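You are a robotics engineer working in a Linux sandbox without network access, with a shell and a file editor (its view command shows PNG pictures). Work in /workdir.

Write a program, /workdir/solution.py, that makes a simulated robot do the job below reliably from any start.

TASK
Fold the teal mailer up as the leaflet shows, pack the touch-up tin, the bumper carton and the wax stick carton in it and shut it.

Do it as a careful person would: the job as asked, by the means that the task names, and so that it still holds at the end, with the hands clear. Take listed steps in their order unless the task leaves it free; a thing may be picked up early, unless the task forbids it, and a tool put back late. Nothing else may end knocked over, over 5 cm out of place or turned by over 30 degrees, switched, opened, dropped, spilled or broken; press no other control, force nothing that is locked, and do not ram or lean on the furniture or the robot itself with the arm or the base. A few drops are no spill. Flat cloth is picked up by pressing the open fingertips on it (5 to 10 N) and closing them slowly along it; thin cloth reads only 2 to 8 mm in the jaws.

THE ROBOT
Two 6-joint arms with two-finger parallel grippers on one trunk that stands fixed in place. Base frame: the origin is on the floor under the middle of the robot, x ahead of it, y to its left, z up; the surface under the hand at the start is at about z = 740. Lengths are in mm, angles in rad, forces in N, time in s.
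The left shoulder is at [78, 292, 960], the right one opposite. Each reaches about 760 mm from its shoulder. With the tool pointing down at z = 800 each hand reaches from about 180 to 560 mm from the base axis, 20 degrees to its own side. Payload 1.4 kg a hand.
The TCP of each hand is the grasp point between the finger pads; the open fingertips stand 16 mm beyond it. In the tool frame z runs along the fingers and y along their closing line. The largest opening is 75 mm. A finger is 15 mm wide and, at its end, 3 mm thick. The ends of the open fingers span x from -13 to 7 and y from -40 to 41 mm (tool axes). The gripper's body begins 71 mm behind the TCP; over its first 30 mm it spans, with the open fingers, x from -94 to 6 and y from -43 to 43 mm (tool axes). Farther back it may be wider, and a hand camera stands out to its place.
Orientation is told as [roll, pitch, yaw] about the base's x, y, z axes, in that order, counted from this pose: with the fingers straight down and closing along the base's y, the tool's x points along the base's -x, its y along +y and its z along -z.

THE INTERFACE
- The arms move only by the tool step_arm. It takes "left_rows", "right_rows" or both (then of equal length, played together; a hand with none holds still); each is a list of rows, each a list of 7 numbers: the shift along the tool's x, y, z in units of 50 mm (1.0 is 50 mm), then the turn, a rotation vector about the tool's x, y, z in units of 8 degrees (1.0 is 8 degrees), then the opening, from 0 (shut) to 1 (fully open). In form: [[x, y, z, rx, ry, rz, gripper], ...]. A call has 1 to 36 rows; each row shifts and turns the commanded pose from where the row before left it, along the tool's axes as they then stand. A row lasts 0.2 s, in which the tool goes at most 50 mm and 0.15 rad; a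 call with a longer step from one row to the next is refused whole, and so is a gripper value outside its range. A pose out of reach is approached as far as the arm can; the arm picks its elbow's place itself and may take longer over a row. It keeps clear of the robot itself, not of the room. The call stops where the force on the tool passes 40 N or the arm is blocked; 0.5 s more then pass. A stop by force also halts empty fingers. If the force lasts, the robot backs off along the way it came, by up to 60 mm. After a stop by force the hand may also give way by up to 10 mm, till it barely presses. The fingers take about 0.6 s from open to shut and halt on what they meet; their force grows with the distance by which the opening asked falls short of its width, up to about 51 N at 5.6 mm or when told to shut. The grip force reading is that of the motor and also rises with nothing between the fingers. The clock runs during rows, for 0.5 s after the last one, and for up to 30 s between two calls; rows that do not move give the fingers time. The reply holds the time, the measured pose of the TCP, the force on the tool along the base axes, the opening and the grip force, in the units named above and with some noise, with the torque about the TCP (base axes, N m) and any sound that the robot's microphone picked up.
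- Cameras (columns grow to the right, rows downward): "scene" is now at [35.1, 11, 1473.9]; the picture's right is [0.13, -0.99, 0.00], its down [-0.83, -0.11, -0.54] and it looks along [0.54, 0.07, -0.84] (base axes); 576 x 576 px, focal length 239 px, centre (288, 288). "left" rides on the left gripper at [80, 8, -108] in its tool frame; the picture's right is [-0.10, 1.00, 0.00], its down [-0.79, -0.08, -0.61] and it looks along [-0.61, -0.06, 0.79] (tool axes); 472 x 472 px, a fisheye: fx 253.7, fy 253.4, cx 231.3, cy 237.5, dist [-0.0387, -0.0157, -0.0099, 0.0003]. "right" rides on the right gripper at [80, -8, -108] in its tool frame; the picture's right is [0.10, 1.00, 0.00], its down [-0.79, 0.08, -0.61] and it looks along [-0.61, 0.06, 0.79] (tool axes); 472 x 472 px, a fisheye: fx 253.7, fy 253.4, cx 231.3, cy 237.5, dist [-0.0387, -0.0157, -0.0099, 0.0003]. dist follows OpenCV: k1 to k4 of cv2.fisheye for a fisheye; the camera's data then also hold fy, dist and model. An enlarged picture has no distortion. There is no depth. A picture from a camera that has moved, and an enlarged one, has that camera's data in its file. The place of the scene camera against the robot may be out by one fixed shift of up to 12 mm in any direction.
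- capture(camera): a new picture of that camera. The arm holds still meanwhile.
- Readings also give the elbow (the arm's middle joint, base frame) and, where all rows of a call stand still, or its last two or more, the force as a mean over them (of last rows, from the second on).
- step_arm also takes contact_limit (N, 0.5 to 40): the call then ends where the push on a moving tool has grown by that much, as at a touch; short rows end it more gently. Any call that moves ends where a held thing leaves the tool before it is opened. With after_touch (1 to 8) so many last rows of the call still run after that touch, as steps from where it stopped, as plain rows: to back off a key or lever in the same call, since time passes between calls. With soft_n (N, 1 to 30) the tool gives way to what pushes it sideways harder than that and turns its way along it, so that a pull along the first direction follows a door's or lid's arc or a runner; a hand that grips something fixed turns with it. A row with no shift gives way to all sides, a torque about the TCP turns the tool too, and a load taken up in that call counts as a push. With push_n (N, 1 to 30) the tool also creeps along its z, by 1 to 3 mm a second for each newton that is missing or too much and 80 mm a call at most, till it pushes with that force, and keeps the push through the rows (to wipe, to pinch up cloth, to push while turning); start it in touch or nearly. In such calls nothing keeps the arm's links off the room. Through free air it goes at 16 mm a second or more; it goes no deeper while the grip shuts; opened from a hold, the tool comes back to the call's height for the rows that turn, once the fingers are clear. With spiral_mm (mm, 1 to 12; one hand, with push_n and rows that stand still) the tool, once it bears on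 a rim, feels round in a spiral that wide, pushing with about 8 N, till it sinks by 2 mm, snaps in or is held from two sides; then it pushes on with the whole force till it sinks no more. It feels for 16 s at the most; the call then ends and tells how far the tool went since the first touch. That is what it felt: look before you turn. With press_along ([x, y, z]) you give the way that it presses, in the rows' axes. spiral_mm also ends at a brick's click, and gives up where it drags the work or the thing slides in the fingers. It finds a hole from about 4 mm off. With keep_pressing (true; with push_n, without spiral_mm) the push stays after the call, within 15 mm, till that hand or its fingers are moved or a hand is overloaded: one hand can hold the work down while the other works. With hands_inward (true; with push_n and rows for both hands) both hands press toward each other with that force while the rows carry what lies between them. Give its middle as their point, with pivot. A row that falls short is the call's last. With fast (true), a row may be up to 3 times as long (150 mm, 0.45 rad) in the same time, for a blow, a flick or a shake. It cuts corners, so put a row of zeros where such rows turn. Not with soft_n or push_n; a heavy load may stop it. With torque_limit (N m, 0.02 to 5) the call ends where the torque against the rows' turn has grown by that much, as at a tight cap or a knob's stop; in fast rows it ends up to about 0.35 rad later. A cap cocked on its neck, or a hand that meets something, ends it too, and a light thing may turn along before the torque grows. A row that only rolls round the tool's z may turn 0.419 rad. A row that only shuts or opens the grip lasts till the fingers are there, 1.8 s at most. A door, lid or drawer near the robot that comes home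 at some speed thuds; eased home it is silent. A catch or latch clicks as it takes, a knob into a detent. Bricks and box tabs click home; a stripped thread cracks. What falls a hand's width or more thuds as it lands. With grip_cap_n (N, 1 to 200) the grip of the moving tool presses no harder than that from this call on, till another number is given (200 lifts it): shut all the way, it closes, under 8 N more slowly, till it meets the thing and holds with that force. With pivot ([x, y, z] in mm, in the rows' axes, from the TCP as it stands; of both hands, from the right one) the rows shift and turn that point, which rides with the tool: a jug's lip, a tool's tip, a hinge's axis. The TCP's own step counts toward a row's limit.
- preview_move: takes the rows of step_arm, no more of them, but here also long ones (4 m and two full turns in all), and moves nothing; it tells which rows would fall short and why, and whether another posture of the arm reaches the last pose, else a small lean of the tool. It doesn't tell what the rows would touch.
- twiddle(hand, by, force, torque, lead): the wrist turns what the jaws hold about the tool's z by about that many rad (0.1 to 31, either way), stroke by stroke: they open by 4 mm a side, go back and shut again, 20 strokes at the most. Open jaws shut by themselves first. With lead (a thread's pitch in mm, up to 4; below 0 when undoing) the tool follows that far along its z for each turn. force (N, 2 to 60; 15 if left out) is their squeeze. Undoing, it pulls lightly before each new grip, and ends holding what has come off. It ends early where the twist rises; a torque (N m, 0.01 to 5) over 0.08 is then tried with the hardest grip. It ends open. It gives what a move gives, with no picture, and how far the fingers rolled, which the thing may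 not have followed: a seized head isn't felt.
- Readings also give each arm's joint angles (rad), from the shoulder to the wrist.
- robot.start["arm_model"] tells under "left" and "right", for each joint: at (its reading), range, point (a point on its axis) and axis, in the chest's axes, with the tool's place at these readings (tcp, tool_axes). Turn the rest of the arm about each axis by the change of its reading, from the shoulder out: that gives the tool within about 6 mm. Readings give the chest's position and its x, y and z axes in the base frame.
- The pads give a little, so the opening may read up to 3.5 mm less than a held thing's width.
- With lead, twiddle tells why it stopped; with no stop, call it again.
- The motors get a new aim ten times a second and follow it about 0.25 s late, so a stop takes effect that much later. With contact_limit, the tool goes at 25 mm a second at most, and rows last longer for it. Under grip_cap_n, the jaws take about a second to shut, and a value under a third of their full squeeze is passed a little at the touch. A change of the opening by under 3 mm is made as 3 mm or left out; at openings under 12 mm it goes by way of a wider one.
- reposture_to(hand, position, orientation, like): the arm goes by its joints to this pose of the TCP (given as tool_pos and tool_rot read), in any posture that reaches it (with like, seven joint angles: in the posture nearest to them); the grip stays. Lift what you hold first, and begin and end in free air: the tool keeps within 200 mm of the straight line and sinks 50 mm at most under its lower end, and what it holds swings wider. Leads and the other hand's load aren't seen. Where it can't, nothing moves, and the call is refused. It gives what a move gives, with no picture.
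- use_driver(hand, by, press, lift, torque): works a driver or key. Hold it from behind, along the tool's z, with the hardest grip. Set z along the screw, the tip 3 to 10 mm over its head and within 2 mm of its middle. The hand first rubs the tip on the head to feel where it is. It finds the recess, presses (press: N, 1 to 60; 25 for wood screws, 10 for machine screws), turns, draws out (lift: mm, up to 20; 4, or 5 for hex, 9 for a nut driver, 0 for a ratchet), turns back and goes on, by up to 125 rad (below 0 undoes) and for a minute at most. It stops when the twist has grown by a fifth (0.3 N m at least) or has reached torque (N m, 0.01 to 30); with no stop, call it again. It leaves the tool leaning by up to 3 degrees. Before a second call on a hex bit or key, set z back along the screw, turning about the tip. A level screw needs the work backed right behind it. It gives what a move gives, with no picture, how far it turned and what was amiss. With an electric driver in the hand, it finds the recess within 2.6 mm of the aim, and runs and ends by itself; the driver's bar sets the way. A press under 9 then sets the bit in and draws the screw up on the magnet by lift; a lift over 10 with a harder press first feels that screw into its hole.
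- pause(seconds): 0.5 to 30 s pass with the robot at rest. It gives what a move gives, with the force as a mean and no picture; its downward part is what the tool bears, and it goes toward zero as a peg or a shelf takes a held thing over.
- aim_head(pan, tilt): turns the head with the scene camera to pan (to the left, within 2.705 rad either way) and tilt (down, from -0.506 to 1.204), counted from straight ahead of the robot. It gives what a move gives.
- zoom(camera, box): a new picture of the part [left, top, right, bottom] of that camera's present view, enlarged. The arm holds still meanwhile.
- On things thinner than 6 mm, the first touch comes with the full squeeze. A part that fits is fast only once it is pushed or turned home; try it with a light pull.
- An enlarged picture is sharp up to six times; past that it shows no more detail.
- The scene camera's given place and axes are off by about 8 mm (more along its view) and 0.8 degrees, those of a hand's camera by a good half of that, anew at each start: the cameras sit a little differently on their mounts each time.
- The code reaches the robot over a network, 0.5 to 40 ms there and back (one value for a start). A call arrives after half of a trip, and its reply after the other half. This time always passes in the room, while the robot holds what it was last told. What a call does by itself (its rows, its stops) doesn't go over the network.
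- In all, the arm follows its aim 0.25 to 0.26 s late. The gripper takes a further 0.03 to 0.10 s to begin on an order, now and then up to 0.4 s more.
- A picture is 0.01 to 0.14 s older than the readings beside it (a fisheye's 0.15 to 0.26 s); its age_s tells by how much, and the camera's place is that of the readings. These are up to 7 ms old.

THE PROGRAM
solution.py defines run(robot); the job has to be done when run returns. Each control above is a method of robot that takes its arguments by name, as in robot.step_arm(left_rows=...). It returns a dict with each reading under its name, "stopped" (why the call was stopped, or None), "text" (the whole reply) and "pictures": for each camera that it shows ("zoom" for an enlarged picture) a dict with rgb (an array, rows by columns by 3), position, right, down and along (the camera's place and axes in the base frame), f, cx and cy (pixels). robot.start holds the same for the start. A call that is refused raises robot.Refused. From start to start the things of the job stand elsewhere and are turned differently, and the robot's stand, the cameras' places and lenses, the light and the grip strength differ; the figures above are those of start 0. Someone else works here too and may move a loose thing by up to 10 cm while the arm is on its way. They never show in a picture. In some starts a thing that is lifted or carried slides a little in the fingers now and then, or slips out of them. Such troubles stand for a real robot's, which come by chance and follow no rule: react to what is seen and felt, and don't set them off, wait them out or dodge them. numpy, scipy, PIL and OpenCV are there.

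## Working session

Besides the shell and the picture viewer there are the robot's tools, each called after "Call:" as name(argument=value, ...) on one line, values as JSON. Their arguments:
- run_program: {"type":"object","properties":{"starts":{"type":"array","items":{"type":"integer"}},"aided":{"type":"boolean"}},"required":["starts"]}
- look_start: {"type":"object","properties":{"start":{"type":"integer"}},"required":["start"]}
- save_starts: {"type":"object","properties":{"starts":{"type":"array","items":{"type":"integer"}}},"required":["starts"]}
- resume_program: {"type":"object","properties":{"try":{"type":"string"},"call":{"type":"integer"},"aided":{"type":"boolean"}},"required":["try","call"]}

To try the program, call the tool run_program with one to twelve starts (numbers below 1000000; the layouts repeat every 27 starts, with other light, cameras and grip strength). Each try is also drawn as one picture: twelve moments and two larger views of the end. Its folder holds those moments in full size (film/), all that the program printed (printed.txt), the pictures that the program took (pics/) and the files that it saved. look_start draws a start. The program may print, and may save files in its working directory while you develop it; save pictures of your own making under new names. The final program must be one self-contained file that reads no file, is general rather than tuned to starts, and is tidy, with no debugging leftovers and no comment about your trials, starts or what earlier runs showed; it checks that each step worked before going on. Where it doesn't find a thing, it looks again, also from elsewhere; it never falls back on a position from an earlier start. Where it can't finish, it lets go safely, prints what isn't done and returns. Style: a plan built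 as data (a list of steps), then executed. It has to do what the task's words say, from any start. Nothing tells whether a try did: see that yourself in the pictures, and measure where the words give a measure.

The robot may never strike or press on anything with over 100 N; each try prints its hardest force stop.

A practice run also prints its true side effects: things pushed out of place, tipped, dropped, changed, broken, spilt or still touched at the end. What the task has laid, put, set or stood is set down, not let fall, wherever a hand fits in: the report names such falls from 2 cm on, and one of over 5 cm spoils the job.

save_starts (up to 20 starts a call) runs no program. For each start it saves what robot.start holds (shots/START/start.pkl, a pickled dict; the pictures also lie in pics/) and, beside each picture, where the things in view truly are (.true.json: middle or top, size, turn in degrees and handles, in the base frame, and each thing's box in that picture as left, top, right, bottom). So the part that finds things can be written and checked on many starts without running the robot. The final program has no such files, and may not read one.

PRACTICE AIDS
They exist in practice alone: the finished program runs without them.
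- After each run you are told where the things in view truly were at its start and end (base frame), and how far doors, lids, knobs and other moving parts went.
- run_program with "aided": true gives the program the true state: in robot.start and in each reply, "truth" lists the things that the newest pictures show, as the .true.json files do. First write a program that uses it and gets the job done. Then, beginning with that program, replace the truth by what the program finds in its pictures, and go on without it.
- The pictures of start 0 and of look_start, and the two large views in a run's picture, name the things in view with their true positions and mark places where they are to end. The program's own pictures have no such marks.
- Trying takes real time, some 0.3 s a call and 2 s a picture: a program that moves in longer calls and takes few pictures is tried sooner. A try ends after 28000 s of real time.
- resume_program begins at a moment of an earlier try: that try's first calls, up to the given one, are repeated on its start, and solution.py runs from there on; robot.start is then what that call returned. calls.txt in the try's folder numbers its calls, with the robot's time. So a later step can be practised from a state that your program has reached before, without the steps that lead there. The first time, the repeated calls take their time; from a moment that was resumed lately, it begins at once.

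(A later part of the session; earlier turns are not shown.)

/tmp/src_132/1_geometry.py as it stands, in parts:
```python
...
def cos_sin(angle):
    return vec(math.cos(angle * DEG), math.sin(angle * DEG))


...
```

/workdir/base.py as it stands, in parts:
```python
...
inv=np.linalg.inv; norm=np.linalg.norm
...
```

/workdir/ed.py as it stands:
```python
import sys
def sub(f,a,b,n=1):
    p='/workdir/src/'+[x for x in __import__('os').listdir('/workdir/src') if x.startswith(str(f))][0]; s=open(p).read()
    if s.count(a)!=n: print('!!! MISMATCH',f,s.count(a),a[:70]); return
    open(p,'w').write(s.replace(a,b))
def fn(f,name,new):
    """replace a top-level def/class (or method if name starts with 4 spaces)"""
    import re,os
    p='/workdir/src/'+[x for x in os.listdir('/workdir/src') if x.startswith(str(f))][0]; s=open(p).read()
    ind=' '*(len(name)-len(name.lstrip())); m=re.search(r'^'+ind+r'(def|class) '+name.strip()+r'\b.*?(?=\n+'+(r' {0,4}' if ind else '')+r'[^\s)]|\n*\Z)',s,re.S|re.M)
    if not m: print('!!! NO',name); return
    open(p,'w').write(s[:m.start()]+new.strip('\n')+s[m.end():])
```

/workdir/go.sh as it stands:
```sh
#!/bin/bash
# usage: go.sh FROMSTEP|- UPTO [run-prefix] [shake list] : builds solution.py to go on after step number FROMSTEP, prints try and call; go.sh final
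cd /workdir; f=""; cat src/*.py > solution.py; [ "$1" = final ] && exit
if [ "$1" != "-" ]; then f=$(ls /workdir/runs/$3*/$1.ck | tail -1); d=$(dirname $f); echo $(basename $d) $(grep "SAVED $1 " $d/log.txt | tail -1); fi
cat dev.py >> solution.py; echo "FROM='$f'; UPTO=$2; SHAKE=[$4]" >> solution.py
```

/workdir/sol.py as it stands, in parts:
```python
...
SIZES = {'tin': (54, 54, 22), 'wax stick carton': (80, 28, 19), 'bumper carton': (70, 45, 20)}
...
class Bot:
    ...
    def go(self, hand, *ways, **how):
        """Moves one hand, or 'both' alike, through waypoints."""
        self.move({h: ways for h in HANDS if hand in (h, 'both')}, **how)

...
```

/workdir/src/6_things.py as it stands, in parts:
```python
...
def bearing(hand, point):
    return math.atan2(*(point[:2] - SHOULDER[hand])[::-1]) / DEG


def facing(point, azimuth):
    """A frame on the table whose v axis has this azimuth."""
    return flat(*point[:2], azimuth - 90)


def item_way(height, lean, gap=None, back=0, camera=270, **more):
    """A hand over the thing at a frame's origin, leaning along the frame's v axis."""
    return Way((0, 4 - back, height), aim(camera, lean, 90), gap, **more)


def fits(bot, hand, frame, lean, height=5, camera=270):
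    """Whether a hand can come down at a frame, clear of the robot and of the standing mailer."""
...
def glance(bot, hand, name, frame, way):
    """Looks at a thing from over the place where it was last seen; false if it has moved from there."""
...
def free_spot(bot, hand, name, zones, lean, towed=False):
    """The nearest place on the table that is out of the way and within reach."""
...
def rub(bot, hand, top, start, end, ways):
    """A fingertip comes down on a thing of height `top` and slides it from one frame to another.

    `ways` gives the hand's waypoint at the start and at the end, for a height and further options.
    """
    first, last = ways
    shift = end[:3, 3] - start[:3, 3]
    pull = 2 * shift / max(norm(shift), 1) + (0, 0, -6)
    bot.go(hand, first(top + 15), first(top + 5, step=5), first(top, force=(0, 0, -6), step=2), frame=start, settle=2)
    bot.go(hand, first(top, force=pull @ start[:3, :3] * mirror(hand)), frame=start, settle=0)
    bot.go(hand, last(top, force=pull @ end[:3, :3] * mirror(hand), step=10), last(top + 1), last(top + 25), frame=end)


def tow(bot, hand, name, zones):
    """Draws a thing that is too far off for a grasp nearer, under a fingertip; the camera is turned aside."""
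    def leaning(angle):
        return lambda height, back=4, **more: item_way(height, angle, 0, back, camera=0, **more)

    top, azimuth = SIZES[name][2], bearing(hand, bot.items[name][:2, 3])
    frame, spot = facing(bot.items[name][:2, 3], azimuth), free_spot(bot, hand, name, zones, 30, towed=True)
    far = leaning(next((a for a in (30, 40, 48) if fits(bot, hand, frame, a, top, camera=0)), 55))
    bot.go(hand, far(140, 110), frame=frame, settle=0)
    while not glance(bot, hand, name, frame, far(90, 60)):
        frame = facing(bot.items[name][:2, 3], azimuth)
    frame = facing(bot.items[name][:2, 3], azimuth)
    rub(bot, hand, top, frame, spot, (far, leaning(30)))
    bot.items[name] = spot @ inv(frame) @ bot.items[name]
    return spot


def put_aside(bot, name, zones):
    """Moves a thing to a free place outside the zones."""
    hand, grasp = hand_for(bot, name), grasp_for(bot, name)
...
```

```bash
cd /workdir && cat > /tmp/e.py <<'E'
from ed import *
fn(6, 'tow', '''def tow(bot, hand, name, zones):
    """Draws a thing that is too far off for a grasp nearer, under a fingertip; the camera is turned aside."""
    def leaning(angle):
        return lambda height, back=4, **more: item_way(height, angle, 0, back, camera=0, **more)

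    def far_half():  # a finger on the near half would roll it over
        return facing(bot.items[name][:2, 3] + 9 * cos_sin(azimuth), azimuth)

    top, azimuth = SIZES[name][2], bearing(hand, bot.items[name][:2, 3])
    spot = free_spot(bot, hand, name, zones, 30, towed=True)
    far = leaning(next((a for a in (30, 40, 48) if fits(bot, hand, far_half(), a, top, camera=0)), 55))
    bot.go(hand, far(140, 110), frame=far_half(), settle=0)
    for _ in range(3):
        if glance(bot, hand, name, far_half(), far(90, 69)):
            break
    rub(bot, hand, top, far_half(), spot, (far, leaning(30)))
    bot.items[name] = spot @ inv(far_half()) @ bot.items[name]
    return spot
''')
sub(6, '''    bot.go(hand, first(top + 15), first(top + 5, step=5), first(top, force=(0, 0, -6), step=2), frame=start, settle=2)
''', '''    bot.go(hand, first(top + 15), first(top + 7, step=5), frame=start, trim=2)
    bot.go(hand, first(top, step=3), first(top, force=(0, 0, -3)), first(top, force=(0, 0, -6)), frame=start, settle=2)
''')
E
PYTHONPATH=/workdir python3 /tmp/e.py; sed -n '/^def cos_sin/,/^$/p' src/1_geometry.py; ./go.sh - 99; cp -r src /tmp/src_139
```

```text
def cos_sin(angle):
    return vec(math.cos(angle * DEG), math.sin(angle * DEG))
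```

Call:
run_program(starts=[107,108,109,110,111,112,113,114,129,130,124,125], aided=true)

```text
start 107: the program ran to its end; ended at 1025 s after 589 calls; force stops 0; side effects: none; picture: runs/139_start107/film.png
truly, at the start (base frame, mm): teal mailer middle [328.0, 41.0, 741.0], turned -61.0 degrees; touch-up tin middle [552.0, 319.0, 751.0], turned 9.0 degrees; teal mailer inside top [332.0, 43.0, 743.0], turned -61.0 degrees; bumper carton middle [270.0, -249.0, 750.0], turned -1.0 degrees; wax stick carton middle [538.0, -117.0, 749.0], turned -97.0 degrees; teal mailer right front ear middle [310.0, -111.0, 741.0], turned to -0.0 degrees (shut 90.0, open 0.0); teal mailer left back ear middle [347.0, 194.0, 741.0], turned to 0.0 degrees (shut 90.0, open 0.0); teal mailer right outer wall middle [395.0, -80.0, 741.0], turned to -0.0 degrees (shut 90.0, open 0.0); teal mailer left outer wall middle [262.0, 162.0, 741.0], turned to -0.0 degrees (shut 90.0, open 0.0); teal mailer back wall middle [408.0, 85.0, 741.0], turned to -0.0 degrees (shut 90.0, open 0.0); teal mailer right wall top middle [413.0, -113.0, 741.0], turned to 0.0 degrees (shut 90.0, open 0.0); teal mailer left lid wing middle [430.0, 231.0, 741.0], turned to 0.0 degrees (shut 90.0, open 0.0); teal mailer front wall middle [249.0, -2.0, 741.0], turned to 0.0 degrees (shut 90.0, open 0.0); teal mailer left wall top middle [244.0, 196.0, 741.0], turned to 0.0 degrees (shut 90.0, open 0.0); teal mailer right inner wall middle [431.0, -145.0, 741.0], turned to 0.0 degrees (shut 90.0, open 0.0); teal mailer lid middle [487.0, 128.0, 741.0], turned to -0.0 degrees (shut 90.0, open 0.0)
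truly, at the end (base frame, mm): teal mailer middle [407.0, -3.0, 741.0], turned -90.0 degrees; touch-up tin middle [407.0, 48.0, 754.0], turned 7.0 degrees; teal mailer inside top [411.0, -3.0, 743.0], turned -90.0 degrees; bumper carton middle [406.0, -13.0, 753.0], turned 0.0 degrees; wax stick carton middle [405.0, -67.0, 752.0], turned -178.0 degrees; teal mailer left wall top middle [406.0, 97.0, 811.0], turned to 80.6 degrees (shut 90.0, open 0.0); teal mailer right wall top middle [408.0, -104.0, 811.0], turned to 80.8 degrees (shut 90.0, open 0.0); teal mailer right front ear middle [376.0, -104.0, 775.0], turned to 89.5 degrees (shut 90.0, open 0.0); teal mailer left front ear middle [374.0, 96.0, 775.0], turned to 89.5 degrees (shut 90.0, open 0.0); teal mailer left outer wall middle [406.0, 100.0, 776.0], turned to 89.7 degrees (shut 90.0, open 0.0); teal mailer right outer wall middle [408.0, -107.0, 776.0], turned to 89.7 degrees (shut 90.0, open 0.0); teal mailer right inner wall middle [408.0, -100.0, 778.0], turned to 98.6 degrees (shut 90.0, open 0.0); teal mailer left inner wall middle [406.0, 93.0, 778.0], turned to 98.7 degrees (shut 90.0, open 0.0); teal mailer left lid wing middle [408.0, 86.0, 783.0], turned to 95.5 degrees (shut 90.0, open 0.0); teal mailer right lid wing middle [409.0, -92.0, 783.0], turned to 98.7 degrees (shut 90.0, open 0.0)
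truly, parts that move: teal mailer right front ear turns from 90 (shut) to 0 (open) degrees: -0 at the start, -77.5 to 158.8 on the way, 89.5 at the end; teal mailer left back ear turns from 90 (shut) to 0 (open) degrees: 0 at the start, -78 to 154.7 on the way, 89.5 at the end; teal mailer right outer wall turns from 90 (shut) to 0 (open) degrees: -0 at the start, -0 to 90.4 on the way, 89.7 at the end; teal mailer left outer wall turns from 90 (shut) to 0 (open) degrees: -0 at the start, -3.7 to 90.4 on the way, 89.7 at the end; teal mailer back wall turns from 90 (shut) to 0 (open) degrees: -0 at the start, -0 to 162.3 on the way, 90.9 at the end; teal mailer right wall top turns from 90 (shut) to 0 (open) degrees: 0 at the start, -0.6 to 99.5 on the way, 80.8 at the end; teal mailer left lid wing turns from 90 (shut) to 0 (open) degrees: 0 at the start, -0.1 to 166.4 on the way, 95.5 at the end; teal mailer front wall turns from 90 (shut) to 0 (open) degrees: 0 at the start, 0 to 162.5 on the way, 89.4 at the end

start 108: the program ran to its end; ended at 1056 s after 616 calls; force stops 0; side effects: none; picture: runs/139_start108/film.png
truly, at the start (base frame, mm): teal mailer middle [440.0, 57.0, 741.0], turned -71.0 degrees; touch-up tin middle [645.0, 437.0, 751.0], turned 155.0 degrees; teal mailer inside top [444.0, 58.0, 743.0], turned -71.0 degrees; bumper carton middle [640.0, -152.0, 750.0], turned 142.0 degrees; wax stick carton middle [466.0, -243.0, 749.0], turned 179.0 degrees; teal mailer left front ear middle [314.0, 145.0, 741.0], turned to -0.0 degrees (shut 90.0, open 0.0); teal mailer left outer wall middle [394.0, 187.0, 741.0], turned to -0.0 degrees (shut 90.0, open 0.0); teal mailer left wall top middle [382.0, 222.0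, 741.0], turned to 0.0 degrees (shut 90.0, open 0.0); teal mailer left inner wall middle [369.0, 258.0, 741.0], turned to 0.0 degrees (shut 90.0, open 0.0); teal mailer front wall middle [355.0, 26.0, 741.0], turned to 0.0 degrees (shut 90.0, open 0.0); teal mailer left back ear middle [483.0, 204.0, 741.0], turned to 0.0 degrees (shut 90.0, open 0.0); teal mailer back wall middle [526.0, 87.0, 741.0], turned to -0.0 degrees (shut 90.0, open 0.0); teal mailer right front ear middle [397.0, -91.0, 741.0], turned to -0.0 degrees (shut 90.0, open 0.0); teal mailer left lid wing middle [571.0, 227.0, 741.0], turned to 0.0 degrees (shut 90.0, open 0.0); teal mailer right outer wall middle [486.0, -74.0, 741.0], turned to -0.0 degrees (shut 90.0, open 0.0); teal mailer lid middle [610.0, 116.0, 741.0], turned to -0.0 degrees (shut 90.0, open 0.0)
truly, at the end (base frame, mm): teal mailer middle [406.0, -1.0, 741.0], turned -91.0 degrees; touch-up tin middle [407.0, 50.0, 754.0], turned 141.0 degrees; teal mailer inside top [410.0, -1.0, 743.0], turned -91.0 degrees; bumper carton middle [403.0, -11.0, 753.0], turned 180.0 degrees; wax stick carton middle [403.0, -67.0, 752.0], turned -179.0 degrees; teal mailer right wall top middle [404.0, -101.0, 811.0], turned to 81.0 degrees (shut 90.0, open 0.0); teal mailer right front ear middle [373.0, -101.0, 775.0], turned to 89.5 degrees (shut 90.0, open 0.0); teal mailer left wall top middle [407.0, 99.0, 811.0], turned to 80.4 degrees (shut 90.0, open 0.0); teal mailer left front ear middle [375.0, 99.0, 775.0], turned to 89.5 degrees (shut 90.0, open 0.0); teal mailer right outer wall middle [404.0, -105.0, 776.0], turned to 89.7 degrees (shut 90.0, open 0.0); teal mailer left outer wall middle [407.0, 102.0, 776.0], turned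 to 89.7 degrees (shut 90.0, open 0.0); teal mailer right inner wall middle [405.0, -98.0, 778.0], turned to 98.3 degrees (shut 90.0, open 0.0); teal mailer left inner wall middle [407.0, 95.0, 778.0], turned to 98.9 degrees (shut 90.0, open 0.0); teal mailer right lid wing middle [406.0, -90.0, 783.0], turned to 97.4 degrees (shut 90.0, open 0.0); teal mailer left lid wing middle [408.0, 89.0, 783.0], turned to 94.7 degrees (shut 90.0, open 0.0)
truly, parts that move: teal mailer left front ear turns from 90 (shut) to 0 (open) degrees: -0 at the start, -77.9 to 159.3 on the way, 89.5 at the end; teal mailer left outer wall turns from 90 (shut) to 0 (open) degrees: -0 at the start, -3.5 to 90.4 on the way, 89.7 at the end; teal mailer left wall top turns from 90 (shut) to 0 (open) degrees: 0 at the start, -0.9 to 98.9 on the way, 80.4 at the end; teal mailer left inner wall turns from 90 (shut) to 0 (open) degrees: 0 at the start, 0 to 109.9 on the way, 98.9 at the end; teal mailer front wall turns from 90 (shut) to 0 (open) degrees: 0 at the start, 0 to 162.6 on the way, 89.4 at the end; teal mailer left back ear turns from 90 (shut) to 0 (open) degrees: 0 at the start, -76.5 to 150.2 on the way, 89.5 at the end; teal mailer back wall turns from 90 (shut) to 0 (open) degrees: -0 at the start, -0 to 161.9 on the way, 90.9 at the end; teal mailer right front ear turns from 90 (shut) to 0 (open) degrees: -0 at the start, -77.9 to 157.1 on the way, 89.5 at the end

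start 109: the program ran to its end; ended at 1052 s after 610 calls; force stops 0; side effects: none; picture: runs/139_start109/film.png
truly, at the start (base frame, mm): teal mailer middle [461.0, 11.0, 741.0], turned -57.0 degrees; touch-up tin middle [534.0, 298.0, 751.0], turned -71.0 degrees; teal mailer inside top [464.0, 14.0, 743.0], turned -57.0 degrees; bumper carton middle [467.0, -381.0, 750.0], turned 167.0 degrees; wax stick carton middle [714.0, -113.0, 749.0], turned 85.0 degrees; teal mailer left front ear middle [318.0, 67.0, 741.0], turned to -0.0 degrees (shut 90.0, open 0.0); teal mailer left wall top middle [365.0, 159.0, 741.0], turned to 0.0 degrees (shut 90.0, open 0.0); teal mailer left inner wall middle [345.0, 190.0, 741.0], turned to 0.0 degrees (shut 90.0, open 0.0); teal mailer left outer wall middle [386.0, 127.0, 741.0], turned to -0.0 degrees (shut 90.0, open 0.0); teal mailer right front ear middle [454.0, -142.0, 741.0], turned to -0.0 degrees (shut 90.0, open 0.0); teal mailer front wall middle [385.0, -38.0, 741.0], turned to 0.0 degrees (shut 90.0, open 0.0); teal mailer left back ear middle [468.0, 165.0, 741.0], turned to 0.0 degrees (shut 90.0, open 0.0); teal mailer right outer wall middle [536.0, -104.0, 741.0], turned to -0.0 degrees (shut 90.0, open 0.0); teal mailer right wall top middle [557.0, -136.0, 741.0], turned to 0.0 degrees (shut 90.0, open 0.0); teal mailer right inner wall middle [577.0, -167.0, 741.0], turned to 0.0 degrees (shut 90.0, open 0.0); teal mailer back wall middle [537.0, 61.0, 741.0], turned to -0.0 degrees (shut 90.0, open 0.0)
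truly, at the end (base frame, mm): teal mailer middle [419.0, 13.0, 797.0], turned -89.0 degrees; teal mailer inside top [422.0, 13.0, 793.0], turned -89.0 degrees; wax stick carton middle [706.0, -118.0, 749.0], turned 86.0 degrees; teal mailer left outer wall middle [452.0, 117.0, 803.0], turned to 89.7 degrees (shut 90.0, open 0.0); teal mailer right outer wall middle [455.0, -90.0, 803.0], turned to 89.7 degrees (shut 90.0, open 0.0)
truly, parts that move: teal mailer left front ear turns from 90 (shut) to 0 (open) degrees: -0 at the start, -77.8 to 158.4 on the way, 89.5 at the end; teal mailer left wall top turns from 90 (shut) to 0 (open) degrees: 0 at the start, -0.6 to 98.9 on the way, 81.3 at the end; teal mailer left inner wall turns from 90 (shut) to 0 (open) degrees: 0 at the start, 0 to 109.1 on the way, 98.1 at the end; teal mailer left outer wall turns from 90 (shut) to 0 (open) degrees: -0 at the start, -3.1 to 90.4 on the way, 89.7 at the end; teal mailer right front ear turns from 90 (shut) to 0 (open) degrees: -0 at the start, -77.8 to 162.8 on the way, 89.5 at the end; teal mailer front wall turns from 90 (shut) to 0 (open) degrees: 0 at the start, 0 to 162.6 on the way, 90 at the end; teal mailer left back ear turns from 90 (shut) to 0 (open) degrees: 0 at the start, -78.3 to 154.6 on the way, 89.5 at the end; teal mailer right outer wall turns from 90 (shut) to 0 (open) degrees: -0 at the start, -0.1 to 90.4 on the way, 89.7 at the end
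Trouble in the step "lay the blank square": the wax stick carton is gone from its place.
Trouble in the step "pack the wax stick carton": a hand was held up.
Trouble in the step "pack the wax stick carton": a hand was held up.
Trouble in the step "pack the wax stick carton": a hand was held up.
Trouble in the step "pack the wax stick carton": the mailer is not to be seen.

start 110: the program ran to its end; ended at 1028 s after 598 calls; force stops 0; side effects: none; picture: runs/139_start110/film.png
truly, at the start (base frame, mm): teal mailer middle [318.0, 161.0, 741.0], turned -90.0 degrees; touch-up tin middle [542.0, 418.0, 751.0], turned 157.0 degrees; teal mailer inside top [322.0, 161.0, 743.0], turned -90.0 degrees; bumper carton middle [520.0, -54.0, 750.0], turned -152.0 degrees; wax stick carton middle [496.0, -177.0, 749.0], turned 99.0 degrees; teal mailer front wall middle [227.0, 160.0, 741.0], turned to 0.0 degrees (shut 90.0, open 0.0); teal mailer left front ear middle [228.0, 286.0, 741.0], turned to -0.0 degrees (shut 90.0, open 0.0); teal mailer left outer wall middle [317.0, 299.0, 741.0], turned to -0.0 degrees (shut 90.0, open 0.0); teal mailer back wall middle [409.0, 162.0, 741.0], turned to -0.0 degrees (shut 90.0, open 0.0); teal mailer left wall top middle [317.0, 337.0, 741.0], turned to 0.0 degrees (shut 90.0, open 0.0); teal mailer right front ear middle [229.0, 35.0, 741.0], turned to -0.0 degrees (shut 90.0, open 0.0); teal mailer left back ear middle [407.0, 287.0, 741.0], turned to 0.0 degrees (shut 90.0, open 0.0); teal mailer right outer wall middle [319.0, 23.0, 741.0], turned to -0.0 degrees (shut 90.0, open 0.0); teal mailer left inner wall middle [317.0, 374.0, 741.0], turned to 0.0 degrees (shut 90.0, open 0.0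); teal mailer right back ear middle [408.0, 36.0, 741.0], turned to 0.0 degrees (shut 90.0, open 0.0); teal mailer right wall top middle [319.0, -15.0, 741.0], turned to 0.0 degrees (shut 90.0, open 0.0)
truly, at the end (base frame, mm): teal mailer middle [409.0, 2.0, 741.0], turned -94.0 degrees; touch-up tin middle [410.0, 57.0, 754.0], turned 139.0 degrees; teal mailer inside top [413.0, 2.0, 743.0], turned -94.0 degrees; bumper carton middle [413.0, -7.0, 753.0], turned 177.0 degrees; wax stick carton middle [412.0, -63.0, 752.0], turned -3.0 degrees; teal mailer right wall top middle [403.0, -98.0, 811.0], turned to 80.1 degrees (shut 90.0, open 0.0); teal mailer left wall top middle [416.0, 102.0, 811.0], turned to 80.7 degrees (shut 90.0, open 0.0); teal mailer right outer wall middle [403.0, -101.0, 776.0], turned to 89.7 degrees (shut 90.0, open 0.0); teal mailer left outer wall middle [416.0, 106.0, 776.0], turned to 89.7 degrees (shut 90.0, open 0.0); teal mailer right inner wall middle [403.0, -94.0, 778.0], turned to 99.2 degrees (shut 90.0, open 0.0); teal mailer left inner wall middle [415.0, 98.0, 778.0], turned to 98.7 degrees (shut 90.0, open 0.0); teal mailer left lid wing middle [417.0, 92.0, 783.0], turned to 94.9 degrees (shut 90.0, open 0.0); teal mailer right lid wing middle [405.0, -86.0, 783.0], turned to 98.9 degrees (shut 90.0, open 0.0)
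truly, parts that move: teal mailer front wall turns from 90 (shut) to 0 (open) degrees: 0 at the start, 0 to 162.4 on the way, 89.4 at the end; teal mailer left front ear turns from 90 (shut) to 0 (open) degrees: -0 at the start, -77.2 to 160.9 on the way, 89.5 at the end; teal mailer left outer wall turns from 90 (shut) to 0 (open) degrees: -0 at the start, -2.7 to 90.4 on the way, 89.7 at the end; teal mailer back wall turns from 90 (shut) to 0 (open) degrees: -0 at the start, -0 to 161.5 on the way, 90.9 at the end; teal mailer left wall top turns from 90 (shut) to 0 (open) degrees: 0 at the start, -0.7 to 99 on the way, 80.7 at the end; teal mailer right front ear turns from 90 (shut) to 0 (open) degrees: -0 at the start, -77.2 to 157.2 on the way, 89.5 at the end; teal mailer left back ear turns from 90 (shut) to 0 (open) degrees: 0 at the start, -75.2 to 154.9 on the way, 89.5 at the end; teal mailer right outer wall turns from 90 (shut) to 0 (open) degrees: -0 at the start, -0.4 to 90.4 on the way, 89.7 at the end

start 111: the program ran to its end; ended at 1060 s after 614 calls; force stops 0; side effects: none; picture: runs/139_start111/film.png
truly, at the start (base frame, mm): teal mailer middle [355.0, 83.0, 741.0], turned -73.0 degrees; touch-up tin middle [559.0, 389.0, 751.0], turned 30.0 degrees; teal mailer inside top [359.0, 84.0, 743.0], turned -73.0 degrees; bumper carton middle [418.0, -270.0, 750.0], turned -79.0 degrees; wax stick carton middle [569.0, -295.0, 749.0], turned -69.0 degrees; teal mailer right front ear middle [307.0, -63.0, 741.0], turned to -0.0 degrees (shut 90.0, open 0.0); teal mailer right wall top middle [408.0, -85.0, 741.0], turned to 0.0 degrees (shut 90.0, open 0.0); teal mailer right outer wall middle [397.0,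 -49.0, 741.0], turned to -0.0 degrees (shut 90.0, open 0.0); teal mailer right inner wall middle [419.0, -120.0, 741.0], turned to 0.0 degrees (shut 90.0, open 0.0); teal mailer front wall middle [269.0, 56.0, 741.0], turned to 0.0 degrees (shut 90.0, open 0.0); teal mailer right back ear middle [478.0, -10.0, 741.0], turned to 0.0 degrees (shut 90.0, open 0.0); teal mailer left inner wall middle [291.0, 286.0, 741.0], turned to 0.0 degrees (shut 90.0, open 0.0); teal mailer back wall middle [442.0, 110.0, 741.0], turned to -0.0 degrees (shut 90.0, open 0.0); teal mailer left wall top middle [302.0, 251.0, 741.0], turned to 0.0 degrees (shut 90.0, open 0.0); teal mailer right lid wing middle [562.0, 25.0, 741.0], turned to 0.0 degrees (shut 90.0, open 0.0); teal mailer left front ear middle [232.0, 175.0, 741.0], turned to -0.0 degrees (shut 90.0, open 0.0)
truly, at the end (base frame, mm): teal mailer middle [429.0, 4.0, 741.0], turned -92.0 degrees; touch-up tin middle [425.0, 61.0, 754.0], turned 17.0 degrees; teal mailer inside top [433.0, 4.0, 743.0], turned -92.0 degrees; bumper carton middle [425.0, -4.0, 753.0], turned -3.0 degrees; wax stick carton middle [420.0, -59.0, 752.0], turned -3.0 degrees; teal mailer left front ear middle [401.0, 105.0, 775.0], turned to 89.5 degrees (shut 90.0, open 0.0); teal mailer left wall top middle [432.0, 104.0, 811.0], turned to 80.8 degrees (shut 90.0, open 0.0); teal mailer right wall top middle [425.0, -96.0, 811.0], turned to 79.7 degrees (shut 90.0, open 0.0); teal mailer right front ear middle [393.0, -95.0, 775.0], turned to 89.5 degrees (shut 90.0, open 0.0); teal mailer left outer wall middle [433.0, 107.0, 776.0], turned to 89.7 degrees (shut 90.0, open 0.0); teal mailer left inner wall middle [432.0, 100.0, 778.0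], turned to 98.5 degrees (shut 90.0, open 0.0); teal mailer right outer wall middle [425.0, -99.0, 776.0], turned to 89.7 degrees (shut 90.0, open 0.0); teal mailer left lid wing middle [434.0, 93.0, 783.0], turned to 96.9 degrees (shut 90.0, open 0.0); teal mailer right inner wall middle [425.0, -92.0, 778.0], turned to 99.6 degrees (shut 90.0, open 0.0); teal mailer right lid wing middle [427.0, -84.0, 783.0], turned to 98.9 degrees (shut 90.0, open 0.0)
truly, parts that move: teal mailer right front ear turns from 90 (shut) to 0 (open) degrees: -0 at the start, -76.3 to 157.4 on the way, 89.5 at the end; teal mailer right wall top turns from 90 (shut) to 0 (open) degrees: 0 at the start, -1.4 to 98.9 on the way, 79.7 at the end; teal mailer right outer wall turns from 90 (shut) to 0 (open) degrees: -0 at the start, -0.3 to 90.4 on the way, 89.7 at the end; teal mailer right inner wall turns from 90 (shut) to 0 (open) degrees: 0 at the start, -0.2 to 111.5 on the way, 99.6 at the end; teal mailer front wall turns from 90 (shut) to 0 (open) degrees: 0 at the start, 0 to 162.1 on the way, 89.4 at the end; teal mailer right back ear turns from 90 (shut) to 0 (open) degrees: 0 at the start, -75.9 to 162.5 on the way, 89.6 at the end; teal mailer left inner wall turns from 90 (shut) to 0 (open) degrees: 0 at the start, 0 to 107.1 on the way, 98.5 at the end; teal mailer back wall turns from 90 (shut) to 0 (open) degrees: -0 at the start, -0 to 161.7 on the way, 90.9 at the end

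start 112: the program ran to its end; ended at 1005 s after 578 calls; force stops 0; side effects: none; picture: runs/139_start112/film.png
truly, at the start (base frame, mm): teal mailer middle [356.0, 84.0, 741.0], turned -74.0 degrees; touch-up tin middle [608.0, 343.0, 751.0], turned 3.0 degrees; teal mailer inside top [360.0, 85.0, 743.0], turned -74.0 degrees; bumper carton middle [431.0, -290.0, 750.0], turned -28.0 degrees; wax stick carton middle [545.0, -87.0, 749.0], turned -155.0 degrees; teal mailer right inner wall middle [414.0, -121.0, 741.0], turned to 0.0 degrees (shut 90.0, open 0.0); teal mailer left outer wall middle [319.0, 217.0, 741.0], turned to -0.0 degrees (shut 90.0, open 0.0); teal mailer right wall top middle [404.0, -85.0, 741.0], turned to 0.0 degrees (shut 90.0, open 0.0); teal mailer left back ear middle [409.0, 229.0, 741.0], turned to 0.0 degrees (shut 90.0, open 0.0); teal mailer back wall middle [444.0, 109.0, 741.0], turned to -0.0 degrees (shut 90.0, open 0.0); teal mailer left wall top middle [309.0, 254.0, 741.0], turned to 0.0 degrees (shut 90.0, open 0.0); teal mailer right front ear middle [304.0, -60.0, 741.0], turned to -0.0 degrees (shut 90.0, open 0.0); teal mailer right outer wall middle [394.0, -48.0, 741.0], turned to -0.0 degrees (shut 90.0, open 0.0); teal mailer left front ear middle [236.0, 181.0, 741.0], turned to -0.0 degrees (shut 90.0, open 0.0); teal mailer front wall middle [269.0, 60.0, 741.0], turned to 0.0 degrees (shut 90.0, open 0.0); teal mailer left inner wall middle [299.0, 290.0, 741.0], turned to 0.0 degrees (shut 90.0, open 0.0)
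truly, at the end (base frame, mm): teal mailer middle [387.0, -3.0, 741.0], turned -90.0 degrees; touch-up tin middle [387.0, 53.0, 754.0], turned -1.0 degrees; teal mailer inside top [391.0, -3.0, 743.0], turned -90.0 degrees; bumper carton middle [390.0, -10.0, 753.0], turned 0.0 degrees; wax stick carton middle [391.0, -65.0, 752.0], turned -179.0 degrees; teal mailer right wall top middle [387.0, -103.0, 811.0], turned to 80.6 degrees (shut 90.0, open 0.0); teal mailer right front ear middle [356.0, -103.0, 775.0], turned to 89.5 degrees (shut 90.0, open 0.0); teal mailer left wall top middle [387.0, 97.0, 811.0], turned to 81.1 degrees (shut 90.0, open 0.0); teal mailer left front ear middle [355.0, 97.0, 775.0], turned to 89.5 degrees (shut 90.0, open 0.0); teal mailer right outer wall middle [387.0, -106.0, 776.0], turned to 89.7 degrees (shut 90.0, open 0.0); teal mailer left outer wall middle [387.0, 101.0, 776.0], turned to 89.7 degrees (shut 90.0, open 0.0); teal mailer right inner wall middle [387.0, -99.0, 778.0], turned to 98.7 degrees (shut 90.0, open 0.0); teal mailer left inner wall middle [387.0, 94.0, 778.0], turned to 98.2 degrees (shut 90.0, open 0.0); teal mailer right lid wing middle [389.0, -91.0, 783.0], turned to 98.7 degrees (shut 90.0, open 0.0); teal mailer left lid wing middle [389.0, 87.0, 783.0], turned to 95.9 degrees (shut 90.0, open 0.0)
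truly, parts that move: teal mailer right inner wall turns from 90 (shut) to 0 (open) degrees: 0 at the start, -0.3 to 107.4 on the way, 98.7 at the end; teal mailer left outer wall turns from 90 (shut) to 0 (open) degrees: -0 at the start, -2.8 to 90.4 on the way, 89.7 at the end; teal mailer right wall top turns from 90 (shut) to 0 (open) degrees: 0 at the start, -0.8 to 99.3 on the way, 80.6 at the end; teal mailer left back ear turns from 90 (shut) to 0 (open) degrees: 0 at the start, -77.3 to 154.4 on the way, 89.5 at the end; teal mailer back wall turns from 90 (shut) to 0 (open) degrees: -0 at the start, -0 to 162.1 on the way, 90.9 at the end; teal mailer left wall top turns from 90 (shut) to 0 (open) degrees: 0 at the start, -1.1 to 99.4 on the way, 81.1 at the end; teal mailer right front ear turns from 90 (shut) to 0 (open) degrees: -0 at the start, -77.5 to 158.1 on the way, 89.5 at the end; teal mailer right outer wall turns from 90 (shut) to 0 (open) degrees: -0 at the start, -0.4 to 90.4 on the way, 89.7 at the end

start 113: the program ran to its end; ended at 1018 s after 587 calls; force stops 0; side effects: none; picture: runs/139_start113/film.png
truly, at the start (base frame, mm): teal mailer middle [317.0, 143.0, 741.0], turned -59.0 degrees; touch-up tin middle [342.0, 491.0, 751.0], turned 169.0 degrees; teal mailer inside top [320.0, 145.0, 743.0], turned -59.0 degrees; bumper carton middle [548.0, 14.0, 750.0], turned 15.0 degrees; wax stick carton middle [410.0, -204.0, 749.0], turned -118.0 degrees; teal mailer right front ear middle [304.0, -11.0, 741.0], turned to -0.0 degrees (shut 90.0, open 0.0); teal mailer front wall middle [239.0, 96.0, 741.0], turned to 0.0 degrees (shut 90.0, open 0.0); teal mailer right outer wall middle [387.0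, 24.0, 741.0], turned to -0.0 degrees (shut 90.0, open 0.0); teal mailer right wall top middle [406.0, -8.0, 741.0], turned to 0.0 degrees (shut 90.0, open 0.0); teal mailer right inner wall middle [426.0, -40.0, 741.0], turned to 0.0 degrees (shut 90.0, open 0.0); teal mailer left back ear middle [330.0, 296.0, 741.0], turned to 0.0 degrees (shut 90.0, open 0.0); teal mailer left outer wall middle [246.0, 261.0, 741.0], turned to -0.0 degrees (shut 90.0, open 0.0); teal mailer left wall top middle [227.0, 294.0, 741.0], turned to 0.0 degrees (shut 90.0, open 0.0); teal mailer left inner wall middle [208.0, 326.0, 741.0], turned to 0.0 degrees (shut 90.0, open 0.0); teal mailer back wall middle [395.0, 189.0, 741.0], turned to -0.0 degrees (shut 90.0, open 0.0); teal mailer left lid wing middle [412.0, 336.0, 741.0], turned to 0.0 degrees (shut 90.0, open 0.0)
truly, at the end (base frame, mm): teal mailer middle [405.0, -3.0, 741.0], turned -93.0 degrees; touch-up tin middle [407.0, 50.0, 754.0], turned 106.0 degrees; teal mailer inside top [409.0, -3.0, 743.0], turned -93.0 degrees; bumper carton middle [406.0, -14.0, 753.0], turned -2.0 degrees; wax stick carton middle [406.0, -69.0, 752.0], turned 177.0 degrees; teal mailer right wall top middle [401.0, -103.0, 811.0], turned to 80.5 degrees (shut 90.0, open 0.0); teal mailer left wall top middle [410.0, 97.0, 811.0], turned to 81.5 degrees (shut 90.0, open 0.0); teal mailer left front ear middle [378.0, 98.0, 775.0], turned to 89.5 degrees (shut 90.0, open 0.0); teal mailer right front ear middle [369.0, -102.0, 775.0], turned to 89.5 degrees (shut 90.0, open 0.0); teal mailer right outer wall middle [401.0, -107.0, 776.0], turned to 89.7 degrees (shut 90.0, open 0.0); teal mailer left outer wall middle [410.0, 100.0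, 776.0], turned to 89.7 degrees (shut 90.0, open 0.0); teal mailer left inner wall middle [410.0, 93.0, 778.0], turned to 97.9 degrees (shut 90.0, open 0.0); teal mailer right inner wall middle [401.0, -100.0, 778.0], turned to 98.8 degrees (shut 90.0, open 0.0); teal mailer left lid wing middle [411.0, 85.0, 783.0], turned to 97.2 degrees (shut 90.0, open 0.0); teal mailer right lid wing middle [403.0, -91.0, 783.0], turned to 98.7 degrees (shut 90.0, open 0.0)
truly, parts that move: teal mailer right front ear turns from 90 (shut) to 0 (open) degrees: -0 at the start, -77.5 to 159.7 on the way, 89.5 at the end; teal mailer front wall turns from 90 (shut) to 0 (open) degrees: 0 at the start, 0 to 162.5 on the way, 89.3 at the end; teal mailer right outer wall turns from 90 (shut) to 0 (open) degrees: -0 at the start, -0.1 to 90.4 on the way, 89.7 at the end; teal mailer right wall top turns from 90 (shut) to 0 (open) degrees: 0 at the start, -0.7 to 99 on the way, 80.5 at the end; teal mailer right inner wall turns from 90 (shut) to 0 (open) degrees: 0 at the start, 0 to 109.4 on the way, 98.8 at the end; teal mailer left back ear turns from 90 (shut) to 0 (open) degrees: 0 at the start, -78.5 to 154.8 on the way, 89.5 at the end; teal mailer left outer wall turns from 90 (shut) to 0 (open) degrees: -0 at the start, -3.4 to 90.4 on the way, 89.7 at the end; teal mailer left wall top turns from 90 (shut) to 0 (open) degrees: 0 at the start, -0.9 to 99.3 on the way, 81.5 at the end

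start 114: the program ran to its end; ended at 1089 s after 654 calls; force stops 0; side effects: none; picture: runs/139_start114/film.png
truly, at the start (base frame, mm): teal mailer middle [474.0, -93.0, 741.0], turned 34.0 degrees; touch-up tin middle [476.0, 261.0, 751.0], turned 165.0 degrees; teal mailer inside top [472.0, -90.0, 743.0], turned 34.0 degrees; bumper carton middle [509.0, -363.0, 750.0], turned -17.0 degrees; wax stick carton middle [647.0, -328.0, 749.0], turned -174.0 degrees; teal mailer left lid wing middle [276.0, -8.0, 741.0], turned to 0.0 degrees (shut 90.0, open 0.0); teal mailer tuck flap middle [326.0, 128.0, 741.0], turned to -0.0 degrees (shut 90.0, open 0.0); teal mailer lid middle [374.0, 57.0, 741.0], turned to -0.0 degrees (shut 90.0, open 0.0); teal mailer left back ear middle [320.0, -88.0, 741.0], turned to 0.0 degrees (shut 90.0, open 0.0); teal mailer back wall middle [423.0, -17.0, 741.0], turned to -0.0 degrees (shut 90.0, open 0.0); teal mailer right lid wing middle [472.0, 122.0, 741.0], turned to 0.0 degrees (shut 90.0, open 0.0); teal mailer left outer wall middle [359.0, -170.0, 741.0], turned to -0.0 degrees (shut 90.0, open 0.0); teal mailer left wall top middle [328.0, -191.0, 741.0], turned to 0.0 degrees (shut 90.0, open 0.0); teal mailer right back ear middle [528.0, 51.0, 741.0], turned to 0.0 degrees (shut 90.0, open 0.0); teal mailer left inner wall middle [297.0, -211.0, 741.0], turned to 0.0 degrees (shut 90.0, open 0.0); teal mailer left front ear middle [420.0, -237.0, 741.0], turned to -0.0 degrees (shut 90.0, open 0.0)
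truly, at the end (base frame, mm): teal mailer middle [405.0, 7.0, 741.0], turned -92.0 degrees; touch-up tin middle [414.0, 60.0, 754.0], turned 169.0 degrees; teal mailer inside top [409.0, 7.0, 743.0], turned -92.0 degrees; bumper carton middle [404.0, -1.0, 753.0], turned -2.0 degrees; wax stick carton middle [402.0, -58.0, 752.0], turned 178.0 degrees; teal mailer right wall top middle [401.0, -93.0, 811.0], turned to 79.9 degrees (shut 90.0, open 0.0); teal mailer left wall top middle [410.0, 107.0, 811.0], turned to 80.7 degrees (shut 90.0, open 0.0); teal mailer left front ear middle [378.0, 108.0, 775.0], turned to 89.5 degrees (shut 90.0, open 0.0); teal mailer right front ear middle [369.0, -92.0, 775.0], turned to 89.5 degrees (shut 90.0, open 0.0); teal mailer right outer wall middle [401.0, -97.0, 776.0], turned to 89.7 degrees (shut 90.0, open 0.0); teal mailer left outer wall middle [410.0, 110.0, 776.0], turned to 89.7 degrees (shut 90.0, open 0.0); teal mailer right inner wall middle [401.0, -90.0, 778.0], turned to 99.4 degrees (shut 90.0, open 0.0); teal mailer left inner wall middle [409.0, 103.0, 778.0], turned to 98.6 degrees (shut 90.0, open 0.0); teal mailer left lid wing middle [411.0, 96.0, 783.0], turned to 95.6 degrees (shut 90.0, open 0.0); teal mailer right lid wing middle [403.0, -82.0, 783.0], turned to 97.9 degrees (shut 90.0, open 0.0)
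truly, parts that move: teal mailer left lid wing turns from 90 (shut) to 0 (open) degrees: 0 at the start, 0 to 166.8 on the way, 95.6 at the end; teal mailer tuck flap turns from 90 (shut) to 0 (open) degrees: -0 at the start, -0.7 to 114.8 on the way, 88.1 at the end; teal mailer lid turns from 90 (shut) to 0 (open) degrees: -0 at the start, -5.8 to 91.5 on the way, 91.5 at the end; teal mailer left back ear turns from 90 (shut) to 0 (open) degrees: 0 at the start, -78.6 to 151.6 on the way, 89.5 at the end; teal mailer back wall turns from 90 (shut) to 0 (open) degrees: -0 at the start, -0.1 to 162.5 on the way, 90.9 at the end; teal mailer right lid wing turns from 90 (shut) to 0 (open) degrees: 0 at the start, -21.1 to 170.9 on the way, 97.9 at the end; teal mailer left outer wall turns from 90 (shut) to 0 (open) degrees: -0 at the start, -2.9 to 90.4 on the way, 89.7 at the end; teal mailer left wall top turns from 90 (shut) to 0 (open) degrees: 0 at the start, -0.8 to 99.2 on the way, 80.7 at the end

start 129: the program ran to its end; ended at 1003 s after 582 calls; force stops 0; side effects: none; picture: runs/139_start129/film.png
truly, at the start (base frame, mm): teal mailer middle [431.0, 47.0, 741.0], turned -67.0 degrees; touch-up tin middle [493.0, 323.0, 751.0], turned 144.0 degrees; teal mailer inside top [435.0, 49.0, 743.0], turned -67.0 degrees; bumper carton middle [600.0, -279.0, 750.0], turned 153.0 degrees; wax stick carton middle [647.0, -384.0, 749.0], turned -83.0 degrees; teal mailer left front ear middle [300.0, 128.0, 741.0], turned to -0.0 degrees (shut 90.0, open 0.0); teal mailer front wall middle [347.0, 12.0, 741.0], turned to 0.0 degrees (shut 90.0, open 0.0); teal mailer left outer wall middle [377.0, 175.0, 741.0], turned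 to -0.0 degrees (shut 90.0, open 0.0); teal mailer left wall top middle [363.0, 210.0, 741.0], turned to 0.0 degrees (shut 90.0, open 0.0); teal mailer left inner wall middle [348.0, 244.0, 741.0], turned to 0.0 degrees (shut 90.0, open 0.0); teal mailer left back ear middle [465.0, 197.0, 741.0], turned to 0.0 degrees (shut 90.0, open 0.0); teal mailer back wall middle [515.0, 83.0, 741.0], turned to -0.0 degrees (shut 90.0, open 0.0); teal mailer right front ear middle [397.0, -103.0, 741.0], turned to -0.0 degrees (shut 90.0, open 0.0); teal mailer right outer wall middle [484.0, -80.0, 741.0], turned to -0.0 degrees (shut 90.0, open 0.0); teal mailer left lid wing middle [552.0, 226.0, 741.0], turned to 0.0 degrees (shut 90.0, open 0.0); teal mailer right back ear middle [562.0, -33.0, 741.0], turned to 0.0 degrees (shut 90.0, open 0.0)
truly, at the end (base frame, mm): teal mailer middle [396.0, -3.0, 741.0], turned -93.0 degrees; touch-up tin middle [395.0, 52.0, 754.0], turned 139.0 degrees; teal mailer inside top [400.0, -3.0, 743.0], turned -93.0 degrees; bumper carton middle [395.0, -14.0, 753.0], turned 177.0 degrees; wax stick carton middle [393.0, -68.0, 752.0], turned -3.0 degrees; teal mailer right wall top middle [391.0, -103.0, 811.0], turned to 80.8 degrees (shut 90.0, open 0.0); teal mailer left wall top middle [401.0, 97.0, 811.0], turned to 80.8 degrees (shut 90.0, open 0.0); teal mailer left front ear middle [369.0, 99.0, 775.0], turned to 89.5 degrees (shut 90.0, open 0.0); teal mailer right front ear middle [360.0, -101.0, 775.0], turned to 89.5 degrees (shut 90.0, open 0.0); teal mailer right outer wall middle [391.0, -106.0, 776.0], turned to 89.7 degrees (shut 90.0, open 0.0); teal mailer left outer wall middle [401.0, 101.0, 776.0], turned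 to 89.7 degrees (shut 90.0, open 0.0); teal mailer right inner wall middle [391.0, -99.0, 778.0], turned to 98.5 degrees (shut 90.0, open 0.0); teal mailer left inner wall middle [401.0, 94.0, 778.0], turned to 98.5 degrees (shut 90.0, open 0.0); teal mailer left lid wing middle [402.0, 87.0, 783.0], turned to 94.0 degrees (shut 90.0, open 0.0); teal mailer right lid wing middle [394.0, -91.0, 783.0], turned to 97.9 degrees (shut 90.0, open 0.0)
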